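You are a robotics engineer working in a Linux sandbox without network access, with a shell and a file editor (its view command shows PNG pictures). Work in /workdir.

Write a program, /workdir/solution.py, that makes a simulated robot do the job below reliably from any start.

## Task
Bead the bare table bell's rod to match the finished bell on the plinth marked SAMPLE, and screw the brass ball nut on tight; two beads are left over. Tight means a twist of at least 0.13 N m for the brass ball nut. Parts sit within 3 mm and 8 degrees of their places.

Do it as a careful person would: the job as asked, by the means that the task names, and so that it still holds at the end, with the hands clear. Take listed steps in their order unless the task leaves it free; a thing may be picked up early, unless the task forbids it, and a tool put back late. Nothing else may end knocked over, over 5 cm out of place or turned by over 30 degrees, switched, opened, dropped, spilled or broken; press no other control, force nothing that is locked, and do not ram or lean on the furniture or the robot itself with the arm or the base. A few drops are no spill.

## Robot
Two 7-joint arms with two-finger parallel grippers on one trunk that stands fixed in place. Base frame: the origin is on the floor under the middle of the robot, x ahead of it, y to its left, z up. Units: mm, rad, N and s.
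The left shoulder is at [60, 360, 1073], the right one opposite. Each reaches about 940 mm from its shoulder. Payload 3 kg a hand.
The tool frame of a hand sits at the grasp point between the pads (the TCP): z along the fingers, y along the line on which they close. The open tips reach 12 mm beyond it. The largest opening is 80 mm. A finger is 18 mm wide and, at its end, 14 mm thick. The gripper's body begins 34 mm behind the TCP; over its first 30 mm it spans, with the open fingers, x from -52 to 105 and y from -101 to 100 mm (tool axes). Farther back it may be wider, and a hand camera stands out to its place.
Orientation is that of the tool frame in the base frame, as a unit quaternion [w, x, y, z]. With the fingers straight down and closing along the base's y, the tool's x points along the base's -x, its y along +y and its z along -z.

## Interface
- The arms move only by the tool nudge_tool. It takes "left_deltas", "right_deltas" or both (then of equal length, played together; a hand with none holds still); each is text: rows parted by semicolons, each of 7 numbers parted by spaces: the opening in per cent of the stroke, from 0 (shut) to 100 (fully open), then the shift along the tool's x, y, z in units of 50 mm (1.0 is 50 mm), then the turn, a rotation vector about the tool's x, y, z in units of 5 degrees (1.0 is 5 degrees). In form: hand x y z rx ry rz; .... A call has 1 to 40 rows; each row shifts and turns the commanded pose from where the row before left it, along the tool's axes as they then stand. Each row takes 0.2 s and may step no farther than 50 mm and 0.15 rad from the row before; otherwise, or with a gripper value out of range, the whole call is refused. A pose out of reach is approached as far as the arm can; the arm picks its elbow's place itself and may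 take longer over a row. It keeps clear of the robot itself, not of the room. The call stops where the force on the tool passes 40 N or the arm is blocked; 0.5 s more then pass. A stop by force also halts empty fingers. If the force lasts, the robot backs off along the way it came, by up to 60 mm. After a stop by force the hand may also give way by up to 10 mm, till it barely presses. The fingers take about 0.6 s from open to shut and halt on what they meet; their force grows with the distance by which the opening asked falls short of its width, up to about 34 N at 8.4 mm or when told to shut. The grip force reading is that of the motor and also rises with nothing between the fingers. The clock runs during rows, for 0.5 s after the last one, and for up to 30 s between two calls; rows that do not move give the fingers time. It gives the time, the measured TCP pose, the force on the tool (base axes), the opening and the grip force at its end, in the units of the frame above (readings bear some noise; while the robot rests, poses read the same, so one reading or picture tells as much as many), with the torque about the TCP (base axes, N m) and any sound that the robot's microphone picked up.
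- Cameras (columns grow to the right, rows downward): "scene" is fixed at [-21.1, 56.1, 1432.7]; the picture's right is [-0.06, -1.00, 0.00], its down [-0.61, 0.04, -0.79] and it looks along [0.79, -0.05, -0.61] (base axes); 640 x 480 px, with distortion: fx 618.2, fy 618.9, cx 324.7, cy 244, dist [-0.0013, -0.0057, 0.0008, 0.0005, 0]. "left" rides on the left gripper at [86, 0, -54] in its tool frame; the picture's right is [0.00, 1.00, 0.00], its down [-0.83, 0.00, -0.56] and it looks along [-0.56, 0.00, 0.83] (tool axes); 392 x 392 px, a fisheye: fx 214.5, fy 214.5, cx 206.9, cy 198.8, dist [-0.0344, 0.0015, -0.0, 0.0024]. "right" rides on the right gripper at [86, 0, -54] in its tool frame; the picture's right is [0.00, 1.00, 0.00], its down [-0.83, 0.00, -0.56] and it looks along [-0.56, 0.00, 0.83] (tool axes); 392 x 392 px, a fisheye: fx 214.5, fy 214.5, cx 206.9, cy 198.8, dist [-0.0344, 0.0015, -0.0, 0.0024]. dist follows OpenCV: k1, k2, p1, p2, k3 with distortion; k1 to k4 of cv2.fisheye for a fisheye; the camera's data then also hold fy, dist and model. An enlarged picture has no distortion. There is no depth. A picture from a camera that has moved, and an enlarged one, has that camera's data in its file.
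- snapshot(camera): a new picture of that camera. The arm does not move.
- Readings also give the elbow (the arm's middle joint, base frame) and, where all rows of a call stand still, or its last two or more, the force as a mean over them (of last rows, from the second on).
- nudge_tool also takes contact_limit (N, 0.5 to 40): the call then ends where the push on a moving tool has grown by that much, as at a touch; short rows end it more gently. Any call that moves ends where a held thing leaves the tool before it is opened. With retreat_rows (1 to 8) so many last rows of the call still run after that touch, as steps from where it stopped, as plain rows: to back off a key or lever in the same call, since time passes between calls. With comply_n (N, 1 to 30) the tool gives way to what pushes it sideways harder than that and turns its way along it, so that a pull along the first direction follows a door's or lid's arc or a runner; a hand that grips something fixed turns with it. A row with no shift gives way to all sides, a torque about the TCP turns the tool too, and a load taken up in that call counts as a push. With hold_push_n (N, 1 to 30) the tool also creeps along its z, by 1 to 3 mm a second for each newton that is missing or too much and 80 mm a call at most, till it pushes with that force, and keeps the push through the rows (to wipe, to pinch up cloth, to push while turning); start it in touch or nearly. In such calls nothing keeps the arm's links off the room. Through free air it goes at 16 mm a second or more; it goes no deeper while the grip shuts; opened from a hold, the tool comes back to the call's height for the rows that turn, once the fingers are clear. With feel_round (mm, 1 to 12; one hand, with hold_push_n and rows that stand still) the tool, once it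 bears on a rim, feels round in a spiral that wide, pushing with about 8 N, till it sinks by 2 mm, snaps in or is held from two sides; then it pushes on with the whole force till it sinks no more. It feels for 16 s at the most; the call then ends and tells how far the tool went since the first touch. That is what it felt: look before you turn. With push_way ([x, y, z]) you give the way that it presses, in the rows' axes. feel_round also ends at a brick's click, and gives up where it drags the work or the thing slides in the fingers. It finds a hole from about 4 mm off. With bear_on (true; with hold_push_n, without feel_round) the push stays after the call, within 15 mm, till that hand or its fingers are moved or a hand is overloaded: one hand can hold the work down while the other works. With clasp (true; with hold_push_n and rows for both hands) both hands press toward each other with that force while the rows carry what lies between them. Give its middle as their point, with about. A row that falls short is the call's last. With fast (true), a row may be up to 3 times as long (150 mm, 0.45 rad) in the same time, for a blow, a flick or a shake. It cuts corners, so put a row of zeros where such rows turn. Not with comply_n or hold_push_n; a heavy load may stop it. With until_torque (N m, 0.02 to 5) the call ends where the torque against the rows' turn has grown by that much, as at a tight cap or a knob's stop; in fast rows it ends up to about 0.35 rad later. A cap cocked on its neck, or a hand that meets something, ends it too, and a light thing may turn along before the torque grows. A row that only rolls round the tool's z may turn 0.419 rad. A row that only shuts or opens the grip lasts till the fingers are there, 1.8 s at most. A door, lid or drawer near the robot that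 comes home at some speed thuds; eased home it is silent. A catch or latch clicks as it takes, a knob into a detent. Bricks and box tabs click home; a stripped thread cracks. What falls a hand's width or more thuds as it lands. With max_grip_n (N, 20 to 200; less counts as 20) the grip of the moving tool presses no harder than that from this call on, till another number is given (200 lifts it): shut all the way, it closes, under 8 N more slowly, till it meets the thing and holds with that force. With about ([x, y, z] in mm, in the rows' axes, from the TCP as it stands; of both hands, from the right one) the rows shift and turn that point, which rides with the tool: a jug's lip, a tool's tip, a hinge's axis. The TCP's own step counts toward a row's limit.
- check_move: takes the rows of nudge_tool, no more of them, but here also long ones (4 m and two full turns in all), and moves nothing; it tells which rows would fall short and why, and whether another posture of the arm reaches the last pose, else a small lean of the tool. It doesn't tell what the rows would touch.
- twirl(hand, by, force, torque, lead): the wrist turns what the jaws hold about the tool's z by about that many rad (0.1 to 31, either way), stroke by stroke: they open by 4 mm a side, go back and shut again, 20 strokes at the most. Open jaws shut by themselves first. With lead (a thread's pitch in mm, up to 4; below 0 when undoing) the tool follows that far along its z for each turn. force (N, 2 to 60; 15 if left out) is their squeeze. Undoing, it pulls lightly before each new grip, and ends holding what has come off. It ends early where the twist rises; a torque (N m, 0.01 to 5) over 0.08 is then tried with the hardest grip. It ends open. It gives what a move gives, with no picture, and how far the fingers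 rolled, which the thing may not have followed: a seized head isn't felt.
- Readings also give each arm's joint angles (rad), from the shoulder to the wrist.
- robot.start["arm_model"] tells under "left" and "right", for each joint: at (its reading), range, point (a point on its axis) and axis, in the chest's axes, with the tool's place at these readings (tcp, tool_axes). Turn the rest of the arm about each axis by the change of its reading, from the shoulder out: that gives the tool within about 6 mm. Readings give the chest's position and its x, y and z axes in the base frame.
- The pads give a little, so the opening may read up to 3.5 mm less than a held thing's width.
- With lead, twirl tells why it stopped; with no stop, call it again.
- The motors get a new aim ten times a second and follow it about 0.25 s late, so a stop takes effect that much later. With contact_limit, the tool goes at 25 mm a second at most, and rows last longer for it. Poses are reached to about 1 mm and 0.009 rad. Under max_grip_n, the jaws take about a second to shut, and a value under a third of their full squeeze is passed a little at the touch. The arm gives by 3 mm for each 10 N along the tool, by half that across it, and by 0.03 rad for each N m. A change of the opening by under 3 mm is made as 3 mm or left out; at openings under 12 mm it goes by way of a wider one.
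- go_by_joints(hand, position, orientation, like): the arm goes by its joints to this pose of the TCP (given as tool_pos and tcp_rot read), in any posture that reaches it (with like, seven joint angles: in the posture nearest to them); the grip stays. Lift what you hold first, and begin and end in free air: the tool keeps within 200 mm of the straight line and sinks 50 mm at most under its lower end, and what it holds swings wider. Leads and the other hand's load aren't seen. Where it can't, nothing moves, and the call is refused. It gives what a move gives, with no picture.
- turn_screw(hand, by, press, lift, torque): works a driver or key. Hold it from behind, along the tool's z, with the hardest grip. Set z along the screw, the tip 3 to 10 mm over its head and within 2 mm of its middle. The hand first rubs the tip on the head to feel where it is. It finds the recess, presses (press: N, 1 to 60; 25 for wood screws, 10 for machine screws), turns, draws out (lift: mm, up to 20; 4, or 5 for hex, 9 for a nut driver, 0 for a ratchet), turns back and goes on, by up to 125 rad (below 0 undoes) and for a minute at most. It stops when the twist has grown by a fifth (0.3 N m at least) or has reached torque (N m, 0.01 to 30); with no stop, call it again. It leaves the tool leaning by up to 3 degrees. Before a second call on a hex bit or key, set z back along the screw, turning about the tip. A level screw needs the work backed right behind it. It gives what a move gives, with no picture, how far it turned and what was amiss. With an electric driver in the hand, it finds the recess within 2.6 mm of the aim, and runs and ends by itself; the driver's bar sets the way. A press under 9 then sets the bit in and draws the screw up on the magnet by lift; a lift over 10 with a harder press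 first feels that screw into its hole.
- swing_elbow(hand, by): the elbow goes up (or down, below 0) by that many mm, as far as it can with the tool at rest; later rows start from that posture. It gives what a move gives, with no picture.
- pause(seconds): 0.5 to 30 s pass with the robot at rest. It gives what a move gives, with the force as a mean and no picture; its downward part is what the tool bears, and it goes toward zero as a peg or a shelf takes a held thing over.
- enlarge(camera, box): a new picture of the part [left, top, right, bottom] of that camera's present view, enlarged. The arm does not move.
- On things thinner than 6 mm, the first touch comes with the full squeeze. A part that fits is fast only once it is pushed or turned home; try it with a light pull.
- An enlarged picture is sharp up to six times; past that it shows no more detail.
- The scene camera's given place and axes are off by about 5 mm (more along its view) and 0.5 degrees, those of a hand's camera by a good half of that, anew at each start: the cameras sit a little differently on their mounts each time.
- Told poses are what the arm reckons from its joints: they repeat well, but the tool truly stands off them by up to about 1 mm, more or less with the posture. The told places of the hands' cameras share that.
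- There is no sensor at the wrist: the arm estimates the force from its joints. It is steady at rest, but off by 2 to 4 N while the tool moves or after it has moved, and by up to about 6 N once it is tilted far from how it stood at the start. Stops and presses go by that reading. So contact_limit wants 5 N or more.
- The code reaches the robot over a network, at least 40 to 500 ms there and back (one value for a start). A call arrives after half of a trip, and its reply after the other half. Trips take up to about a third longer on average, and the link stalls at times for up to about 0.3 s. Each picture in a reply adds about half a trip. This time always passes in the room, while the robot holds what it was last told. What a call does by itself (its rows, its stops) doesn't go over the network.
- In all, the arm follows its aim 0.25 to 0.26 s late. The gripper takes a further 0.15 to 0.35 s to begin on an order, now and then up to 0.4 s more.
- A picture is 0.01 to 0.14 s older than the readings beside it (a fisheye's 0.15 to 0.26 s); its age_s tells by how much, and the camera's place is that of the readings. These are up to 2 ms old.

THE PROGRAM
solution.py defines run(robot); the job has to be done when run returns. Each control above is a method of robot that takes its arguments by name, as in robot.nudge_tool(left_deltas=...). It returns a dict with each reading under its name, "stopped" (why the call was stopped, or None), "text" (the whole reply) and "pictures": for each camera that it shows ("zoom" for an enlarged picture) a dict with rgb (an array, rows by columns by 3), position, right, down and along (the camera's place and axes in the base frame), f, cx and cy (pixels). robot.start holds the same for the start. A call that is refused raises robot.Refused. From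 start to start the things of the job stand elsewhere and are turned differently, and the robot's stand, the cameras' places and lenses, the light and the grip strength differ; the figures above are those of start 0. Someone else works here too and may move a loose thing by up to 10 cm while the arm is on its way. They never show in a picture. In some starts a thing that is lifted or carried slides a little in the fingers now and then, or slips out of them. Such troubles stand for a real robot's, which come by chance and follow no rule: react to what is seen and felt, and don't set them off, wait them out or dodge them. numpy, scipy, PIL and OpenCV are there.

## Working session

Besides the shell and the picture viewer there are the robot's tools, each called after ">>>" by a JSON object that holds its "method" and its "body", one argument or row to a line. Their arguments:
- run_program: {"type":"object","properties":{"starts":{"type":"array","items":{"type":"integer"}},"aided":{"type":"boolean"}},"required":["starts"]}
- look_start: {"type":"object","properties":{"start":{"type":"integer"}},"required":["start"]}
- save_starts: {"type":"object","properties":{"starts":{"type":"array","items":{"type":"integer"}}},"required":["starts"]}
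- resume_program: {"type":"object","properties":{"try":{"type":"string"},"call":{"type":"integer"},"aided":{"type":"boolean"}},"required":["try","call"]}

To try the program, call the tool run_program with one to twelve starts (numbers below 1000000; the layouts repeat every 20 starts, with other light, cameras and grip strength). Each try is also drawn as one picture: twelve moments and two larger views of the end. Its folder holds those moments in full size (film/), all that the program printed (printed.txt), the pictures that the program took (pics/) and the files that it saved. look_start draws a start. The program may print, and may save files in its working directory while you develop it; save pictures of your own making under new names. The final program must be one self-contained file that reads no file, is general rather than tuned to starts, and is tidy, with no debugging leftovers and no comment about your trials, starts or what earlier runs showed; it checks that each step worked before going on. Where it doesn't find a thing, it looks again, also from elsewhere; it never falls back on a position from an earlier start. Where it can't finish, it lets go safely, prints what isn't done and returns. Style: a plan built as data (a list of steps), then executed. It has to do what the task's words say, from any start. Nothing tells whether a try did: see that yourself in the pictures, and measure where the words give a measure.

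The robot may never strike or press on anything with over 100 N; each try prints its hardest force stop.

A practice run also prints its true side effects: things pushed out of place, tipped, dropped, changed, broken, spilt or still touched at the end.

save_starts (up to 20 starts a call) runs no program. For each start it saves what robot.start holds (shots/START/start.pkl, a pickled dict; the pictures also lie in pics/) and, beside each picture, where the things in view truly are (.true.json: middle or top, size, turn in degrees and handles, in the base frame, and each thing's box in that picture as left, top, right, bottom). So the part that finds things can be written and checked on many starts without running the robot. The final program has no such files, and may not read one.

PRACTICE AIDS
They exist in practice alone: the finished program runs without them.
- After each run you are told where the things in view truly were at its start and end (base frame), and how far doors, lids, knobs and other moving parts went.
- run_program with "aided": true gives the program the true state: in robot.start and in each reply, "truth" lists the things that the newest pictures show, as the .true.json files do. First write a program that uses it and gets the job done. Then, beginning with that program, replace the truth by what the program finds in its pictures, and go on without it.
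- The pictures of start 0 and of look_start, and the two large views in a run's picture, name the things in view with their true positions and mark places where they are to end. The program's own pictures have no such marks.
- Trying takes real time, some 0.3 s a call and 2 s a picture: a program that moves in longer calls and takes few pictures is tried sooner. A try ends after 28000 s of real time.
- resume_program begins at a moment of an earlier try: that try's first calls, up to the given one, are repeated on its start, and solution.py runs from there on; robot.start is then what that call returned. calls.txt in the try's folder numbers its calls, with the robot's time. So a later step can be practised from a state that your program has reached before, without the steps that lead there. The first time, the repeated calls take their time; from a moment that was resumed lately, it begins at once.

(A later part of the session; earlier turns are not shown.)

```bash
cd /workdir && ls && wc -l src/*.py && cat src/a_core.py src/b_view.py
```

```text
base.py
build.py
dev
dl.py
ed.py
lg.sh
lib.py
looks.pkl
mkset.py
mont.py
mounts.pkl
ortho.py
pics
runs
shots
solution.py
src
src_v023
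st1.py
st2.py
st3.py
start0
t_21.py
t_b.py
t_bell.py
t_c2.py
t_c3.py
t_cal.py
t_col.py
t_fin.py
t_fit.py
t_kin.py
t_kin2.py
t_kin3.py
t_kin4.py
t_p.py
t_p2.py
t_p3.py
t_rod.py
t_tr.py
truth.py
v
  253 src/a_core.py
  119 src/b_view.py
  229 src/c_parts.py
  259 src/d_scene.py
   92 src/e_poses.py
  492 src/f_job.py
 1444 total
"""Bead the bare table bell like the sample and screw its ball nut on tight.

Units are mm, degrees, N and N m; places are in the robot's base frame.
"""
from collections import namedtuple
from dataclasses import dataclass, field, replace
from functools import cache, cached_property
from itertools import accumulate, dropwhile, groupby, pairwise, permutations, product

import cv2
import numpy as np
from scipy.optimize import least_squares
from scipy.spatial.transform import Rotation

# ---------------------------------------------------------------- geometry

UP = np.array([0.0, 0.0, 1.0])
Pose = namedtuple("Pose", "pos yaw tilt", defaults=(0.0,))


class Trouble(Exception):
    """A step could not be done."""


def unit(v):
    return v / np.maximum(np.linalg.norm(v, axis=-1, keepdims=True), 1e-9)


def at(place, z):
    """The point above or below a place, at height z."""
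    return np.array([place[0], place[1], z], float)


def at_height(pose, z):
    """The pose above or below this one, at height z."""
    return pose._replace(pos=at(pose.pos, z))


def apart(a, b):
    """Horizontal distance between two places."""
    return float(np.hypot(a[0] - b[0], a[1] - b[1]))


def heading(yaw):
    return np.array([np.cos(np.radians(yaw)), np.sin(np.radians(yaw)), 0.0])


def bearing(v):
    return float(np.degrees(np.arctan2(v[1], v[0])))


def wrap(angle):
    return (angle + 180.0) % 360.0 - 180.0


def between(a, b):
    """Angle between two unit vectors."""
    return float(np.degrees(np.arccos(np.clip(a @ b, -1, 1))))


def basis(axis):
    """A rotation matrix whose third column is the axis."""
    x = unit(np.cross([0.0, 1.0, 0.0] if abs(axis[1]) < 0.9 else [1.0, 0.0, 0.0], axis))
    return np.column_stack([x, np.cross(axis, x), axis])


def attitude(yaw, tilt=0.0):
    """Tool orientation: fingers down, the camera looking toward yaw; a tilt above 0 lifts the camera."""
    ahead, cos, sin = heading(yaw), np.cos(np.radians(tilt)), np.sin(np.radians(tilt))
    return np.column_stack([sin * UP - cos * ahead, heading(yaw + 90.0), -sin * ahead - cos * UP])


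def grid(centre, reach, pitch):
    steps = np.arange(-reach, reach + pitch / 2, pitch)
    return centre + np.stack(np.meshgrid(steps, steps, [0.0], indexing="ij"), axis=-1).reshape(-1, 3)


def lattice(xs, ys, zs, pitch):
    axes = [np.linspace(low, high, int(np.ceil(abs(high - low) / pitch)) + 1) for low, high in (xs, ys, zs)]
    return np.stack(np.meshgrid(*axes), axis=-1).reshape(-1, 3)


def ramp(x, zero, one):
    """0 at zero, 1 at one, linear in between."""
    return np.clip((x - zero) / (one - zero), 0.0, 1.0)


def bell_curve(x, width):
    return np.exp(-0.5 * (x / width) ** 2)


# ---------------------------------------------------------------- hands

STROKE = 80.0
FINGER_TIP = 12.0
LOOKOUT = 975.0  # at this height a hand passes over everything on the table
SHOULDER = {"left": (60.0, 360.0), "right": (60.0, -360.0)}
WRIST_MIDDLE = {"left": -45.0, "right": 45.0}  # yaw, from the arm's bearing, halfway between the wrist's stops
WRIST_PLAY = 152.0
CAMERA_PLACE = np.array([86.0, 0.0, -54.0])
CAMERA_AXES = Rotation.from_euler("YZ", [-34.26, 90.0], degrees=True).as_matrix()


class Link:
    """The robot and its latest readings."""

    def __init__(self, robot):
        self.robot = robot
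        self.reply = robot.start

    def call(self, control, **arguments):
        self.reply = getattr(self.robot, control)(**arguments)
        return self.reply


class Hand:
    """One arm with its gripper and camera."""

    def __init__(self, link, side):
        self.link, self.side = link, side
        self.opening = STROKE
        self.bias = np.zeros(3)  # from the arm's readings to the finer pose that comes with a picture
        self.yaw = 0.0
        self.moved = False
        self.lens = link.robot.start["pictures"][side]
        self.mount = np.zeros(6)  # the camera's true shift (mm) and turn (rad) from its told place
        self.aimed = False
        self.casts = []
        self.held = None  # the part in the fingers, in the tool's frame
        self.taken = None  # the pose in which it was taken
        self.blocked = []  # poses that the fingers did not get down to

    def read(self, name):
        return np.array(self.link.reply[f"{self.side}_{name}"], float)

    @property
    def pos(self):
        return self.read("tool_pos") + self.bias

    @property
    def rot(self):
        return Rotation.from_quat(np.roll(self.read("tcp_rot"), -1)).as_matrix()

    @property
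    def width(self):
        return float(self.read("width"))

    @property
    def pose(self):
        rot = self.rot
        yaw = self.yaw + wrap(bearing(rot[:, 1]) - 90.0 - self.yaw)
        return Pose(self.pos, yaw, float(np.degrees(np.arctan2(rot[2, 0], -rot[2, 2]))))

    def span(self, place):
        return apart(place, SHOULDER[self.side])

    def middle_yaw(self, place):
        return bearing(np.subtract(place[:2], SHOULDER[self.side])) + WRIST_MIDDLE[self.side]

    def wrist_yaw(self, place, yaw):
        """The yaw as the wrist can take it at that place, or None."""
        middle = self.middle_yaw(place)
        return middle + wrap(yaw - middle) if abs(wrap(yaw - middle)) <= WRIST_PLAY else None

    def rows(self, poses, step, turn):
        """Rows that lead from the measured pose through the poses."""
        rows, start, pos, rot = [], self.pose, self.pos, self.rot
        for goal in poses:
            way = np.subtract(goal.pos, start.pos)
            angle = np.hypot(goal.yaw - start.yaw, goal.tilt - start.tilt)
            count = int(max(1, np.ceil(np.linalg.norm(way) / step), np.ceil(angle / turn)))
            for share in np.arange(1, count + 1) / count:
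                new_pos = start.pos + share * way
                new_rot = attitude(start.yaw + share * (goal.yaw - start.yaw),
                                   start.tilt + share * (goal.tilt - start.tilt))
                twist = Rotation.from_matrix(rot.T @ new_rot).as_rotvec(degrees=True)
                rows.append([*(rot.T @ (new_pos - pos)), *twist])
                pos, rot = new_pos, new_rot
            start = goal
        return rows

    def deltas(self, rows):
        """Rows of shifts (mm) and turns (degrees) as the robot takes them."""
        grip = 100.0 * self.opening / STROKE
        scaled = np.array(rows, float) / [50, 50, 50, 5, 5, 5]
        return {f"{self.side}_deltas": "; ".join(" ".join(f"{v:.5f}" for v in (grip, *row)) for row in scaled)}

    def nudge(self, rows, turn=0.0, **options):
        """Play rows that change the yaw by turn; returns why they were stopped, or None."""
        for first in range(0, len(rows), 40):
            if stopped := self.link.call("nudge_tool", **self.deltas(rows[first:first + 40]), **options)["stopped"]:
                break
        self.moved = True
        self.yaw += turn / 2
        self.yaw = self.pose.yaw
        return stopped

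    def reaches(self, *poses):
        rows = self.rows(poses, 100.0, 25.0)
        return len(rows) <= 40 and "fall short" not in self.link.robot.check_move(**self.deltas(rows))["text"]

    def move(self, *poses, touch=None, step=40.0):
        """Go through the poses, with touch only until the push grows by that much; returns a stop's reason."""
        options = {"contact_limit": touch} if touch else {}
        return self.nudge(self.rows(poses, step, 7.0), poses[-1].yaw - self.yaw, **options)

    def go(self, *poses, **options):
        """Move, where a stop means trouble."""
        if stopped := self.move(*poses, **options):
            raise Trouble(f"the {self.side} hand was stopped: {stopped}")

    def rise(self):
        pose = self.pose
        if pose.pos[2] < LOOKOUT - 5.0:
            self.go(at_height(pose, LOOKOUT), step=25.0)

    def travel(self, pose):
        """Go up, over everything, and to a pose that is as high."""
        self.rise()
        if not self.reaches(pose):
            raise Trouble(f"the {self.side} hand cannot reach {pose.pos.round()}")
        self.go(pose)

    def settle(self, pose, within=0.3):
        """Work off the last fraction of a millimetre."""
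        for _ in range(5):
            if apart(self.pos, pose.pos) <= within and abs(self.pos[2] - pose.pos[2]) <= 0.7:
                break
            self.go(pose)

    def grip(self, opening):
        self.opening = float(np.clip(opening, 0.0, STROKE))
        self.nudge([[0.0] * 6])

    def picture(self, point, radius):
        """An enlarged picture of what lies within radius of the point."""
        rot, lens = self.rot, self.lens
        x, y, z = (rot @ CAMERA_AXES).T @ (point - self.pos - rot @ CAMERA_PLACE)
        off = np.arctan2(np.hypot(x, y), z)
        off *= 1.0 + sum(k * off ** (2 * i + 2) for i, k in enumerate(lens["dist"]))
        middle = np.array([lens["cx"], lens["cy"]]) + lens["f"] * off * unit(np.array([x, y]))
        size = len(lens["rgb"])
        half = int(np.clip(lens["f"] * np.arctan2(radius, np.linalg.norm([x, y, z])), size / 12 + 1, size / 4))
        u, v = np.clip(middle, half, size - half).astype(int).tolist()
        return self.enlarge([u - half, v - half, u + half, v + half])

    def enlarge(self, box):
        if self.moved:
            self.link.call("pause", seconds=0.8)
            self.moved = False
        view = View(self.link.robot.enlarge(camera=self.side, box=box)["pictures"]["zoom"], self)
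        self.bias = view.tool_pos - self.read("tool_pos")
        return view


# ---------------------------------------------------------------- pictures

WOOD_HUE = 34.0
WOOD_BRIGHTNESS = [0.0, 0.40, 0.60, 0.75, 0.85, 0.93, 1.0]
WOOD_SATURATION = [0.55, 0.53, 0.47, 0.41, 0.32, 0.20, 0.10]
HUES = {"red": (-14, 15, 0.45), "teal": (152, 198, 0.33), "blue": (204, 250, 0.25), "purple": (262, 325, 0.25)}


def wood_gains(rgb):
    """The channel gains that give the picture's wood its usual colour, as a list that is empty without wood."""
    image = rgb[::4, ::4].astype(np.float32) / 255.0
    hue, saturation, _ = np.moveaxis(cv2.cvtColor(image, cv2.COLOR_RGB2HSV), -1, 0)
    level = image.mean(axis=-1)
    wood = (hue > 20) & (hue < 48) & (saturation > 0.32) & (saturation < 0.7) & (level > 0.25) & (level < 0.7)
    if wood.mean() < 0.15:
        return []
    usual = 1.0 - np.outer(np.interp(level[wood], WOOD_BRIGHTNESS, WOOD_SATURATION), [0.0, 1.0 - WOOD_HUE / 60, 1.0])
    gains = np.percentile(usual * image[wood][:, :1] / image[wood], 60, axis=0)
    return [gains / gains.min()]


class View:
    """An enlarged picture from a hand's camera."""

    def __init__(self, picture, hand):
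        self.rgb = picture["rgb"]
        self.f, self.middle = picture["f"], np.array([picture["cx"], picture["cy"]], float)
        self.told_place = np.array(picture["position"], float)
        self.told_axes = np.column_stack([picture[k] for k in ("right", "down", "along")]).astype(float)
        self.tool_rot = self.told_axes @ CAMERA_AXES.T
        self.tool_pos = self.told_place - self.tool_rot @ CAMERA_PLACE
        self.remount(hand.mount)
        hand.casts += wood_gains(self.rgb)
        self.gains = np.median(hand.casts, axis=0) if hand.casts else np.ones(3)

    def remount(self, mount):
        self.place = self.told_place + self.told_axes @ mount[:3]
        self.axes = self.told_axes @ Rotation.from_rotvec(mount[3:]).as_matrix()

    def pixels(self, points):
        local = (points - self.place) @ self.axes
        return local[..., :2] / np.maximum(local[..., 2:], 1e-3) * self.f + self.middle

    def shows(self, points, margin=0.0):
        uv = self.pixels(points)
        return ((uv >= margin) & (uv <= len(self.rgb) - 1 - margin)).all(axis=-1)

    def sample(self, image, points):
        """The image's values where the points appear."""
        uv = np.clip(self.pixels(points), -9, 2 * len(self.rgb)).astype(np.float32).reshape(-1, 2)
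        table = np.concatenate([uv, np.zeros((256 - len(uv) % 256, 2), np.float32)]).reshape(-1, 256, 2)
        values = cv2.remap(image, table, None, cv2.INTER_LINEAR, borderMode=cv2.BORDER_REPLICATE)
        return values.reshape(-1, *image.shape[2:])[:len(uv)].reshape(points.shape[:-1] + image.shape[2:])

    def across(self, points):
        """Two unit vectors square to the line of sight at each point."""
        sight = unit(points - self.place)
        side = unit(np.cross(self.axes[:, 1], sight))
        return side, np.cross(sight, side)

    @cached_property
    def smooth(self):
        return cv2.GaussianBlur(np.minimum(self.rgb * self.gains / 255.0, 1.0).astype(np.float32), (0, 0), 0.9)

    @cached_property
    def tones(self):
        """Log brightness and two tints: things differ in these more than shadows do."""
        r, g, b = np.moveaxis(self.smooth, -1, 0)
        level = (r + g + b) / 3 + 0.08
        return np.dstack([0.6 * np.log(level), 1.2 * (r - g) / level, 1.2 * (g - b) / level])

    @cached_property
    def colours(self):
        """For each colour's name, how far each pixel has it, from 0 to 1."""
        hue, saturation, _ = np.moveaxis(cv2.cvtColor(self.smooth, cv2.COLOR_RGB2HSV), -1, 0)
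        hue = (hue + 30.0) % 360.0 - 30.0
        level = self.smooth.mean(axis=-1)

        def hues(low, high):
            return ramp(hue, low - 4, low + 2) * ramp(hue, high + 4, high - 2)

        rich = saturation / np.interp(level, WOOD_BRIGHTNESS, WOOD_SATURATION)
        lit = ramp(level, 0.04, 0.08)
        maps = {name: hues(low, high) * ramp(saturation, least - 0.1, least + 0.05) * lit
                for name, (low, high, least) in HUES.items()}
        maps["gold"] = hues(28, 60) * ramp(rich, 1.22, 1.42) * lit
        maps["white"] = ramp(rich, 0.78, 0.58) * ramp(level, 0.16, 0.28) * (1 - hues(80, 330) * ramp(saturation, 0.1, 0.2))
        maps["felt"] = hues(76, 148) * ramp(saturation, 0.1, 0.18) * ramp(saturation, 0.6, 0.5)
        maps["wood"] = hues(24, 66) * ramp(rich, 0.55, 0.75) * ramp(rich, 1.42, 1.22)
        return {name: image.astype(np.float32) for name, image in maps.items()}

    def ring(self, colour, points, radius, count=12):
        """The mean of a colour on a ring round each point."""
        side, down = self.across(points)
        turns = np.linspace(0, 2 * np.pi, count, endpoint=False)
        ring = points[:, None] + radius * (np.cos(turns)[:, None] * side[:, None] + np.sin(turns)[:, None] * down[:, None])
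        return self.sample(self.colours[colour], ring).mean(axis=1)

    def spot(self, kind, points):
        """How much each point looks like the middle of such a part: its colour inside and not around."""
        inside = self.ring(kind.colour, points, 0.5 * kind.radius, 8) + self.ring(kind.colour, points, 0.75 * kind.radius)
        return inside / 2 - self.ring(kind.colour, points, 1.25 * kind.radius, 16)

    def edges(self, points, normals, reach):
        """For each point, the offset along its normal of the best edge within reach, and that edge's strength."""
        pixel = np.linalg.norm(points[0] - self.place) / self.f
        pitch = max(0.7 * pixel, reach / 16)
        offsets = np.arange(-int(reach / pitch) - 3, int(reach / pitch) + 4) * pitch
        tones = self.sample(self.tones, points[:, None] + offsets[:, None] * normals[:, None])
        steps = np.linalg.norm(tones[:, 4:] + tones[:, 3:-1] - tones[:, 1:-3] - tones[:, :-4], axis=-1) / 2
        offsets, rows = offsets[2:-2], np.arange(len(points))
        peaks = (steps[:, 1:-1] >= steps[:, :-2]) & (steps[:, 1:-1] >= steps[:, 2:])
        best = 1 + np.argmax(peaks * np.sqrt(steps[:, 1:-1]) * bell_curve(offsets[1:-1], 0.8 * reach), axis=1)
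        before, top, after = (steps[rows, best + k] for k in (-1, 0, 1))
        shift = np.clip(0.5 * (after - before) / np.maximum(2 * top - before - after, 1e-6), -1, 1)
        strength = ramp(top, 0.015, 0.12) * peaks[rows, best - 1] * self.shows(points, 2)
        return offsets[best] + shift * pitch, strength
```

```bash
cd /workdir && cat src/c_parts.py src/d_scene.py
```

```text
# ---------------------------------------------------------------- the parts and how they lie

TABLE = 760.0
BOARD_TOP = TABLE + 8.0
BORE, MOUTH, COUNTERSINK = 3.25, 3.9, 0.8  # a hole's radius inside and at the face, and the depth between


@dataclass(frozen=True, eq=False)
class Kind:
    """A turned part: its profile as (radius, height) about its middle, and the ends that have a hole."""
    name: str
    colour: str
    profile: tuple
    ends: tuple = (-1, 1)
    reversible: bool = True

    @cached_property
    def radius(self):
        return max(r for r, _ in self.profile)

    @cached_property
    def foot(self):
        return -self.profile[0][1]

    @cached_property
    def height(self):
        return self.profile[-1][1] + self.foot

    @cached_property
    def skin(self):
        return np.concatenate([circle(r, z, 36) for r, z in self.profile])

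    def end(self, side):
        return self.profile[0 if side < 0 else -1][1]

    def depth(self, axis):
        """How far it reaches below its middle with its axis so."""
        return max(r * np.hypot(axis[0], axis[1]) - z * axis[2] for r, z in self.profile)


def circle(radius, z, count):
    turns = np.linspace(0, 2 * np.pi, count, endpoint=False)
    return np.column_stack([radius * np.cos(turns), radius * np.sin(turns), np.full(count, z)])


def ball(radius, low, high):
    angles = np.linspace(np.arcsin(low / radius), np.arcsin(high / radius), 13)
    return tuple(zip(radius * np.cos(angles), radius * np.sin(angles)))


def barrel(radius, end_radius, height):
    half = np.sqrt(radius ** 2 - end_radius ** 2)
    return tuple((r, z * height / 2 / half) for r, z in ball(radius, -half, half))


FACETED = ((5.9, -10.0), (10.3, -3.6), (10.3, 3.6), (5.9, 10.0))
COLLAR = Kind("brass collar", "gold", ((11.0, -5.0), (11.0, 0.5), (10.2, 2.0), (8.0, 3.9), (4.5, 5.0)), reversible=False)
RED = Kind("red bead", "red", barrel(12.7, 5.5, 22.0))
WHITE = Kind("white disc", "white", barrel(10.5, 8.7, 10.0))
TEAL = Kind("teal bead", "teal", FACETED)
PURPLE = Kind("purple bead", "purple", FACETED)
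YELLOW = Kind("yellow bead", "gold", barrel(9.3, 6.1, 15.0))
BLUE = Kind("blue bead", "blue", barrel(9.3, 6.1, 15.0))
NUT = Kind("ball nut", "gold", ball(11.0, -9.0, 11.0), ends=(-1,), reversible=False)
BEADS = (COLLAR, RED, WHITE, WHITE, TEAL, PURPLE, YELLOW, BLUE)
THREADED = len(BEADS) - 2
KINDS = (*dict.fromkeys(BEADS), NUT)


@dataclass
class Part:
    """A part as seen: where its middle is, where its axis points and how well that fits the pictures."""
    kind: Kind
    centre: np.ndarray
    axis: np.ndarray = field(default_factory=UP.copy)
    edge: float = 0.0  # the share of its outline that lies on edges
    hole: float = 0.0  # above 0 where the views show the hole that they should, below 0 where it is missing

    @property
    def score(self):
        return self.edge + self.hole

    @property
    def bottom(self):
        return self.centre[2] - self.kind.depth(self.axis)

    def place(self, points):
        return self.centre + points @ basis(self.axis).T

    def breadth(self, direction):
        along = self.axis @ direction
        return round(sum(self.kind.depth([np.sqrt(max(1 - along ** 2, 0.0)), 0.0, side * along]) for side in (-1, 1)), 1)

    def outline(self, view, count=48):
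        """Evenly spaced points on the outline that the view has of the part."""
        skin = self.place(self.kind.skin)
        uv = view.pixels(skin).astype(np.float32)
        hull = cv2.convexHull(uv, returnPoints=False)[:, 0]
        hull = np.append(hull, hull[0])
        run = np.append(0.0, np.cumsum(np.linalg.norm(np.diff(uv[hull], axis=0), axis=1)))
        marks = np.linspace(0, run[-1], count, endpoint=False)
        return np.column_stack([np.interp(marks, run, skin[hull, k]) for k in range(3)])

    def open_end(self, view):
        """The rim of the hole that the view looks into and how much that counts, or None."""
        for side in self.kind.ends:
            facing = side * self.axis @ unit(view.place - self.centre - self.kind.end(side) * self.axis)
            if facing > 0.2:
                radius, sunk = (BORE, COUNTERSINK) if facing > 0.75 else (MOUTH, 0.0)
                return self.place(circle(radius, self.kind.end(side) - side * sunk, 16)), min(1.0, 1.6 * facing)
        return None


def outward(loop, view):
    """Normals of a closed curve, square to the line of sight."""
    normals = unit(np.cross(loop - view.place, np.roll(loop, -1, axis=0) - np.roll(loop, 1, axis=0)))
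    return normals * np.sign(np.sum(normals * (loop - loop.mean(axis=0))))


def solve(blocks, spreads):
    """Robust least squares over blocks of (rows, values, weights); spreads keep each unknown near zero."""
    rows, values, weights = (np.concatenate(column) for column in zip(*blocks))
    trust = weights
    for scale in (0.8, 0.4, 0.25, 0.2):
        normal = rows.T @ (rows * trust[:, None]) / 0.5 ** 2 + np.diag(1.0 / np.square(spreads))
        answer = np.linalg.solve(normal, rows.T @ (trust * values) / 0.5 ** 2)
        trust = weights / (1 + ((rows @ answer - values) / scale) ** 2)
    return answer


def refine(part, views, reaches, turning=True, spread=(5.0, 5.0, 5.0), hidden=None):
    """Move the part till its outline and its hole's rim lie on the views' edges; scores the result."""
    for reach in reaches:
        frame, blocks, curves = basis(part.axis), [], []
        for number, view in enumerate(views):
            for inner, (loop, weight) in enumerate(filter(None, [(part.outline(view), 1.0), part.open_end(view)])):
                normals = outward(loop, view)
                offsets, strength = view.edges(loop, normals, reach)
                seen = np.full(len(loop), True) if hidden is None else ~hidden(loop, view)
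                rows = np.zeros((len(loop), 7 + 2 * len(views)))
                rows[:, :3] = normals
                rows[:, 3:5] = np.cross(loop - part.centre, normals) @ frame[:, :2]
                rows[:, 5 + inner] = 1.0
                rows[:, 7 + 2 * number:9 + 2 * number] = normals @ np.column_stack(view.across(part.centre))
                blocks.append((rows, offsets, weight * strength * seen / (1 + inner)))
                curves.append((inner, view, loop, weight, strength, seen))
        slack = 0.3 if len(views) > 1 else 1e-3
        step = solve(blocks, [*spread, *[0.3 if turning else 1e-5] * 2, 0.05, 0.1, *[slack] * (2 * len(views))])
        part = Part(part.kind, part.centre + step[:3], Rotation.from_rotvec(frame[:, :2] @ step[3:5]).apply(part.axis))
    for (rows, offsets, _), (inner, view, loop, weight, strength, seen) in zip(blocks, curves):
        on_edges = (strength * bell_curve(rows @ step - offsets, 0.25))[seen].sum() / max(seen.sum(), 1)
        if inner:
            part.hole += weight * (0.3 * darkness(view, loop.mean(axis=0), frame) + 0.3 * on_edges - 0.2) / len(views)
        else:
            part.edge += on_edges / len(views)
    return part


def darkness(view, middle, frame):
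    """How much darker than its surroundings a hole at that place is, from -1 to 1."""
    inside, around = (view.sample(view.tones, middle + circle(r, 0.0, 12) @ frame.T)[:, 0] for r in (1.9, 4.6))
    return float(np.clip(np.median(around - inside) / 0.2, -1, 1))


def spot_near(kind, views, guess, reach, rises=(0.0,)):
    """The likeliest middle of such a part near the guess, so much above or below it, and its score."""
    points = np.concatenate([grid(guess + rise * UP, reach, 1.2) for rise in rises])
    scores = np.mean([view.spot(kind, points) * view.shows(points, 8) for view in views], axis=0)
    best = np.argmax(scores - 0.1 * np.linalg.norm(points - guess, axis=1) / reach)
    close = (scores > 0.9 * scores[best]) & (np.linalg.norm(points - points[best], axis=1) < 6)
    return (points[close].mean(axis=0) if close.any() else guess), float(scores[best])


def directions(count):
    """Unit vectors spread evenly from straight up to straight down."""
    z = np.linspace(1, -1, count)
    turns = 2.39996 * np.arange(count)
    return np.column_stack([np.sqrt(1 - z * z) * np.cos(turns), np.sqrt(1 - z * z) * np.sin(turns), z])


def credit(part):
    """A part's score, less for one that hangs in the air and more for one that stands."""
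    hanging = min(abs(part.bottom - floor) for floor in (TABLE, BOARD_TOP))
    return part.score - 0.2 * ramp(hanging, 1.5, 4.0) + 0.06 * (between(part.axis, UP) < 1.0)


def fit(kind, views, centre):
    """The pose of such a part near centre that suits the views best."""
    axes = directions(80)[:44 if kind.reversible else None]
    seeds = sorted((refine(Part(kind, centre, axis), views, (2.0, 1.2)) for axis in axes), key=credit)[-5:]
    standing = refine(Part(kind, centre), views, (2.0, 1.5, 1.0, 0.8, 0.8), turning=False)
    part = max(standing, *(refine(seed, views, (1.5, 1.0, 0.8, 0.8)) for seed in seeds), key=credit)
    if kind.reversible and part.axis[2] < 0:
        part.axis = -part.axis
    return part


# ---------------------------------------------------------------- where the hands' cameras really sit

def pad_edges(view, side):
    """Two edges of an open finger's black pad, each as points and its direction, in the base frame."""
    run = np.linspace(0.0, 1.0, 10)[:, None]
    lines = (([9.0, 49.0, -4.0], [0.0, 0.0, 11.0]), ([-7.0, 47.0, -7.0], [14.0, 0.0, 0.0]))
    return [(view.tool_pos + (np.multiply(first, [1, side, 1]) + run * way) @ view.tool_rot.T, view.tool_rot @ way)
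            for first, way in lines]


def camera_shift(views):
    """The camera's shift from its told place, found by the open fingers' pads; views are one for each finger."""
    edges = []
    for side, view in zip((-1, 1), views):
        for points, way in pad_edges(view, side):
            normals = unit(np.cross(points - view.place, way))
            edges.append((view, points, normals * np.sign(side * normals[0] @ view.tool_rot[:, 1])))
    steps = np.arange(-10.0, 10.1, 0.8)
    shifts = np.stack(np.meshgrid(steps, steps, steps), axis=-1).reshape(-1, 1, 3)
    contrast = [np.median(view.sample(view.tones, points + 0.9 * normals - shifts)[..., 0]
                          - view.sample(view.tones, points - 0.9 * normals - shifts)[..., 0], axis=1)
                for view, points, normals in edges]
    fits = np.minimum(contrast, 0.2).sum(axis=0)
    shift = shifts[np.argmax(fits - 1e-3 * np.linalg.norm(shifts[:, 0], axis=1)), 0]
    for reach in (1.5, 0.6, 0.4):
        blocks = [(normals, *view.edges(points - shift, normals, reach)) for view, points, normals in edges]
        shift = shift - solve(blocks, [5.0] * 3)
    if min(np.median(block[2]) for block in blocks) < 0.5 or max(np.median(abs(block[1])) for block in blocks) > 0.2:
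        return None
    return views[0].told_axes.T @ shift


def camera_mount(views, bead, shift):
    """The camera's shift and turn, by views of a standing bead from all round, or None; the pads have fixed the shift."""
    pads = CAMERA_AXES.T @ ([2.0, 0.0, -3.0] - CAMERA_PLACE)
    parts = [refine(Part(bead.kind, spot_near(bead.kind, [view], bead.centre, 18.0)[0]), [view], (2.0, 1.2, 0.8, 0.8), False)
             for view in views]
    seen = [view.pixels(part.centre) for view, part in zip(views, parts)]

    def mount(turn):
        return np.concatenate([shift - np.cross(turn, pads), turn])

    def misses(unknown):
        turn, centre = unknown[:3], at(unknown[3:], bead.centre[2])
        for view in views:
            view.remount(mount(turn))
        return np.concatenate([(view.pixels(centre) - uv) * np.linalg.norm(centre - view.place) / view.f
                               for view, uv in zip(views, seen)] + [20.0 * turn])

    best = least_squares(misses, [0.0, 0.0, 0.0, *bead.centre[:2]])
    if min(part.edge for part in parts) < 0.5 or min(part.hole for part in parts) < 0.1 or abs(best.fun).max() > 0.8:
        return None
    return mount(best.x[:3])


# ---------------------------------------------------------------- what stands on the table

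FIELD = (np.array([580.0, 0.0, 0.0]), 440.0)  # middle and half side of the square that is searched
BOARD_SIDE = 165.0
PLINTH_TOP = TABLE + 26.0
BELL = ((38.0, 0.0), (37.0, 3.0), (32.5, 10.0), (28.0, 17.0), (25.3, 28.0), (23.3, 42.0), (20.0, 49.0), (12.0, 54.0))
BELL_BODY = Kind("bell", "gold", BELL, ends=())
BELL_HEIGHT = 56.0
BEADED_BELL = BELL + tuple((13.0, z) for z in np.linspace(BELL_HEIGHT, 164.0, 13))
ROD_TIP = TABLE + 151.0


def covers(profile, foot, points, view, margin):
    """Whether the view shows a turned body that stands at foot where the points appear."""
    sight, offset = view.place - points, points - foot
    return np.any([np.linalg.norm(offset[..., :2] + sight[..., :2] / sight[..., 2:] * (z - offset[..., 2:]), axis=-1)
                   < radius + margin for radius, z in profile], axis=0)


def coloured(views, colour, points):
    """Those of the points at which some view has that colour."""
    found = [view.shows(points) & (view.sample(cv2.blur(view.colours[colour], (11, 11)), points) > 0.3) for view in views]
    return points[np.any(found, axis=0)]


def peaks(points, scores, least, spacing):
    """The best points with their scores, best first, no two nearer than spacing."""
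    found = []
    while len(points) and scores.max() >= least:
        best = np.argmax(scores)
        found.append((points[best], float(scores[best])))
        others = np.linalg.norm((points - points[best])[:, :2], axis=1) > spacing
        points, scores = points[others], scores[others]
    return found


def bell_scores(views, feet):
    """How well a bell on each of these places suits the views that show it."""
    inside = feet[:, None] + np.concatenate([circle(34.0, 2.0, 16), circle(19.0, 42.0, 8)])
    around = feet[:, None] + np.concatenate([circle(42.0, 0.0, 24), circle(28.0, 42.0, 12)])
    total, count = np.zeros((2, len(feet)))
    for view in views:
        gold, shown = view.colours["gold"], view.shows(inside).all(axis=1)
        beside = ~covers(BELL, feet[:, None], around, view, 2.0)
        total += shown * (view.sample(gold, inside).mean(axis=1) - (view.sample(gold, around) * beside).sum(axis=1)
                          / beside.sum(axis=1))
        count += shown
    return total / np.maximum(count, 1)


def bell_foot(views, guess):
    """Where a bell near the guess stands, by its outline."""
    views = [view for view in views if view.shows(guess, 20)]
    return refine(Part(BELL_BODY, guess), views, (6.0, 4.0, 2.5, 1.5), False, (5.0, 5.0, 0.02)).centre if views else guess


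def bell_peaks(views, middle, reach):
    """Places near the middle, and at its height, where a bell may stand, with their scores."""
    feet = coloured(views, "gold", grid(middle + 25.0 * UP, reach, 4.0)) - 25.0 * UP
    return [(bell_foot(views, foot), score) for foot, score in peaks(feet, bell_scores(views, feet), 0.35, 60.0)]


def find_bells(views):
    """The feet of the bell on the table and of the one on the plinth, or None."""
    low, high = (bell_peaks(views, at(FIELD[0], z), FIELD[1]) for z in (TABLE, PLINTH_TOP))
    pairs = [(a[1] + b[1], a[0], b[0]) for a in low for b in high if apart(a[0], b[0]) > 75.0]
    return max(pairs, key=lambda pair: pair[0])[1:] if pairs else None


def find_board(views):
    """The felt board's corners, or None."""
    cells = grid(at(FIELD[0], BOARD_TOP), FIELD[1], 1.5)
    cells = cells.reshape(2 * (round(np.sqrt(len(cells))),) + (3,))
    shown = [view.shows(cells) for view in views]
    felt = sum(view.sample(view.colours["felt"], cells) * seen for view, seen in zip(views, shown))
    mask = (felt > 0.45 * np.maximum(sum(shown), 1)).astype(np.uint8)
    count, labels, sizes, _ = cv2.connectedComponentsWithStats(cv2.morphologyEx(mask, cv2.MORPH_OPEN, np.ones((5, 5))))
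    if count < 2:
        return None
    largest = labels == 1 + np.argmax(sizes[1:, cv2.CC_STAT_AREA])
    middle, sides, turn = cv2.minAreaRect(cells[largest][:, :2].astype(np.float32))
    return cv2.boxPoints((middle, (BOARD_SIDE, BOARD_SIDE), turn)) if abs(np.subtract(sides, 158.0)).max() < 12.0 else None


@dataclass(eq=False)
class Sighting:
    """A place where a part of one of these kinds seems to lie."""
    kinds: list
    place: np.ndarray
    score: float = 1.0


def sight_parts(views, bells):
    """Whatever looks like a loose part in the views, likeliest first."""
    sightings = []
    for colour in dict.fromkeys(kind.colour for kind in KINDS):
        kinds = [kind for kind in KINDS if kind.colour == colour]
        points = np.concatenate([coloured(views, colour, grid(at(FIELD[0], z), FIELD[1], 2.5))
                                 for z in TABLE + np.array([6.0, 11.0, 16.0, 22.0])])
        shown = np.array([view.shows(points, 12) & ~np.any([covers(BEADED_BELL, foot, points, view, 2.0) for foot in bells],
                                                           axis=0) for view in views])
        scores = np.max([sum(view.spot(kind, points) * seen for view, seen in zip(views, shown)) for kind in kinds], axis=0)
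        found = peaks(points, scores / (shown.sum(axis=0) + 0.5), 0.22, 17.0)
        sightings += [Sighting(kinds, place, score) for place, score in found[:2 + 2 * len(kinds)]]
    return sorted(sightings, key=lambda sighting: -sighting.score)


def find_rod(views, guess, bare):
    """The rod's tip, by the outline of so much of its length, or None."""
    rod = Part(Kind("rod", "white", ((2.45, -bare), (2.45, -1.0), (1.5, 0.0)), ends=()), at(guess, ROD_TIP))

    def covered(points, _):
        return points[:, 2] < ROD_TIP - bare + 0.5

    shifts, scores = np.concatenate([grid(rise * UP, 6.0, 0.3) for rise in np.linspace(-2.5, 1.5, 9)]), 0.0
    for view in views:
        loop = rod.outline(view)
        normals = outward(loop, view)[~covered(loop, view)]
        points = loop[~covered(loop, view)] + shifts[:, None]
        steps = np.linalg.norm(view.sample(view.tones, points + 0.3 * normals)
                               - view.sample(view.tones, points - 0.3 * normals), axis=-1)
        scores = scores + (steps / (steps + 0.1)).mean(axis=1)
    rod.centre = rod.centre + shifts[np.argmax(scores)]
    rod = refine(rod, views, (0.6, 0.5), turning=False, spread=(1.0, 1.0, 1.0), hidden=covered)
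    return rod.centre if rod.edge > 0.45 else None


def stacked(kinds, foot):
    """Such parts as they sit on the rod of a bell, from the bottom up."""
    bases = accumulate((kind.height for kind in kinds), initial=foot[2] + BELL_HEIGHT)
    return [Part(kind, at(foot, base + kind.foot)) for kind, base in zip(kinds, bases)]


def lower_limb(kind, z, view, foot):
    """The height on the rod in front of which the view has the lowest rim of a part whose middle is at z."""
    slope = (view.place[2] - z) / apart(view.place, foot)
    return z + min(height - slope * radius for radius, height in kind.profile)


def band(view, foot, colour, low, high):
    """How far the view has the colour in front of the rod between two heights."""
    points = lattice((0, 0), (-3.5, 3.5), (low, max(high, low + 1.0)), 1.0)
    points = at(foot, 0.0) + points[:, 1:2] * heading(bearing(view.place - foot) + 90.0) + points[:, 2:] * UP
    return float(view.sample(view.colours[colour], points).mean())


def read_beads(views, foot):
    """The likeliest order of the beads under a finished bell's nut, and how well its least likely bead shows."""
    @cache
    def showing(kind, base, upper):
        spans = [(lower_limb(kind, base + kind.foot, view, foot),
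                  lower_limb(upper, base + kind.height + upper.foot, view, foot)) for view in views]
        return np.mean([band(view, foot, kind.colour, *span) for view, span in zip(views, spans)])

    def showings(order):
        bases = accumulate((kind.height for kind in order), initial=foot[2] + BELL_HEIGHT)
        return list(map(showing, order, bases, (*order[1:], NUT)))

    best = max(dict.fromkeys(permutations(BEADS, THREADED)), key=lambda order: sum(showings(order)))
    return best, min(showings(best))


# ---------------------------------------------------------------- keeping the hands clear

CLUTTER = 24  # the height that counts for the unknown things near the parts
BODY = np.concatenate([lattice((-30, 30), (-101, 101), (-100, -34), 16.0),  # palm
                       lattice((-52, -27), (-15, 15), (-88, -46), 10.0),  # box under the palm
                       lattice((30, 95), (-13, 13), (-73, -48), 13.0),  # camera
                       lattice((95, 112), (-13, 13), (-90, -60), 13.0),
                       *(circle(50.0, z, 18) for z in range(-110, -250, -20))])  # wrist


@cache
def fingers(shut, opened):
    """Points of the fingers and of the space that they sweep between two openings."""
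    tip = lattice((-9, 9), (shut / 2, opened / 2 + 14), (-6, FINGER_TIP), 4.5)
    link = lattice((-10, 10), (opened / 2 + 2, opened / 2 + 14), (-34, -6), 7.0)
    link[:, 1] += 0.7 * (-6 - link[:, 2])
    return np.concatenate([points * [1, side, 1] for points in (tip, link) for side in (-1, 1)])


def bare_pixels(view, bells, ignored):
    """1 where the view shows table, felt or one of the ignored parts, 0 where it shows a bell, and -1 elsewhere."""
    def corners(points):
        return np.round(np.clip(view.pixels(points), -1e4, 1e4)).astype(np.int32)

    pixel = (view.place[2] - TABLE) / view.f
    other = (view.colours["wood"] + view.colours["felt"] < 0.5).astype(np.uint8)
    for part in ignored:
        cv2.fillConvexPoly(other, corners(part.outline(view)), 0)
        cv2.polylines(other, [corners(part.outline(view))], True, 0, round(3.0 / pixel))
    speck = cv2.getStructuringElement(cv2.MORPH_ELLIPSE, (2 * round(2.0 / pixel) + 1,) * 2)
    bare = 1.0 - 2.0 * cv2.morphologyEx(other, cv2.MORPH_OPEN, speck).astype(np.float32)
    for foot, rims in product(bells, pairwise(BEADED_BELL)):
        skin = foot + np.concatenate([circle(radius + 3.0, z, 24) for radius, z in rims])
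        if view.shows(skin).any():
            cv2.fillConvexPoly(bare, cv2.convexHull(corners(skin)), 0.0)
    return bare


class Ground:
    """A map of heights round a place: table, board, bells and whatever else the views cannot see past."""

    def __init__(self, middle, reach, board, bells, views=(), ignored=()):
        self.pitch, self.corner = reach / 130, middle[:2] - reach
        cells = grid(at(middle, 0.0), reach, self.pitch).reshape(261, 261, 3)
        self.floor = np.full(cells.shape[:2], TABLE)
        cv2.fillConvexPoly(self.floor, np.round(16 * (board - self.corner)[:, ::-1] / self.pitch).astype(np.int32),
                           BOARD_TOP, shift=4)
        self.heights = self.floor.copy()
        images = [bare_pixels(view, bells, ignored) for view in views]
        for rise in range(2, CLUTTER, 4) if views else ():
            points = cells + (self.floor + rise)[..., None] * UP
            bare = np.array([view.sample(image, points) * view.shows(points) for view, image in zip(views, images)])
            self.heights = np.where((bare.min(axis=0) < 0) & (bare.max(axis=0) <= 0), self.floor + rise + 2, self.heights)
        for foot in bells:
            distance = np.linalg.norm((cells - foot)[..., :2], axis=-1)
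            for (radius, _), (_, z) in pairwise(BEADED_BELL):
                self.heights = np.maximum(self.heights, (distance <= radius) * (foot[2] + z))
        self.levels = np.unique(self.heights)
        gaps = [cv2.distanceTransform((self.heights < level).astype(np.uint8), cv2.DIST_L2, 5) for level in self.levels]
        self.gaps = np.array([*gaps, np.full(cells.shape[:2], reach)]) * self.pitch

    def cell(self, points):
        return tuple(np.clip(np.round((points[..., :2] - self.corner) / self.pitch), 0, 260).astype(int).T)

    def gap(self, points):
        """The least distance sideways from the points to what stands as high as they; below 0 where they touch it."""
        gaps = self.gaps[np.searchsorted(self.levels, points[:, 2] - 1.0, "right"), *self.cell(points)]
        return float(gaps.min() - 10.0 * np.mean(gaps == 0))

    def room(self, pose, points=BODY):
        """The gap round these points of a hand in that pose."""
        return self.gap(pose.pos + points @ attitude(pose.yaw, pose.tilt).T)
```

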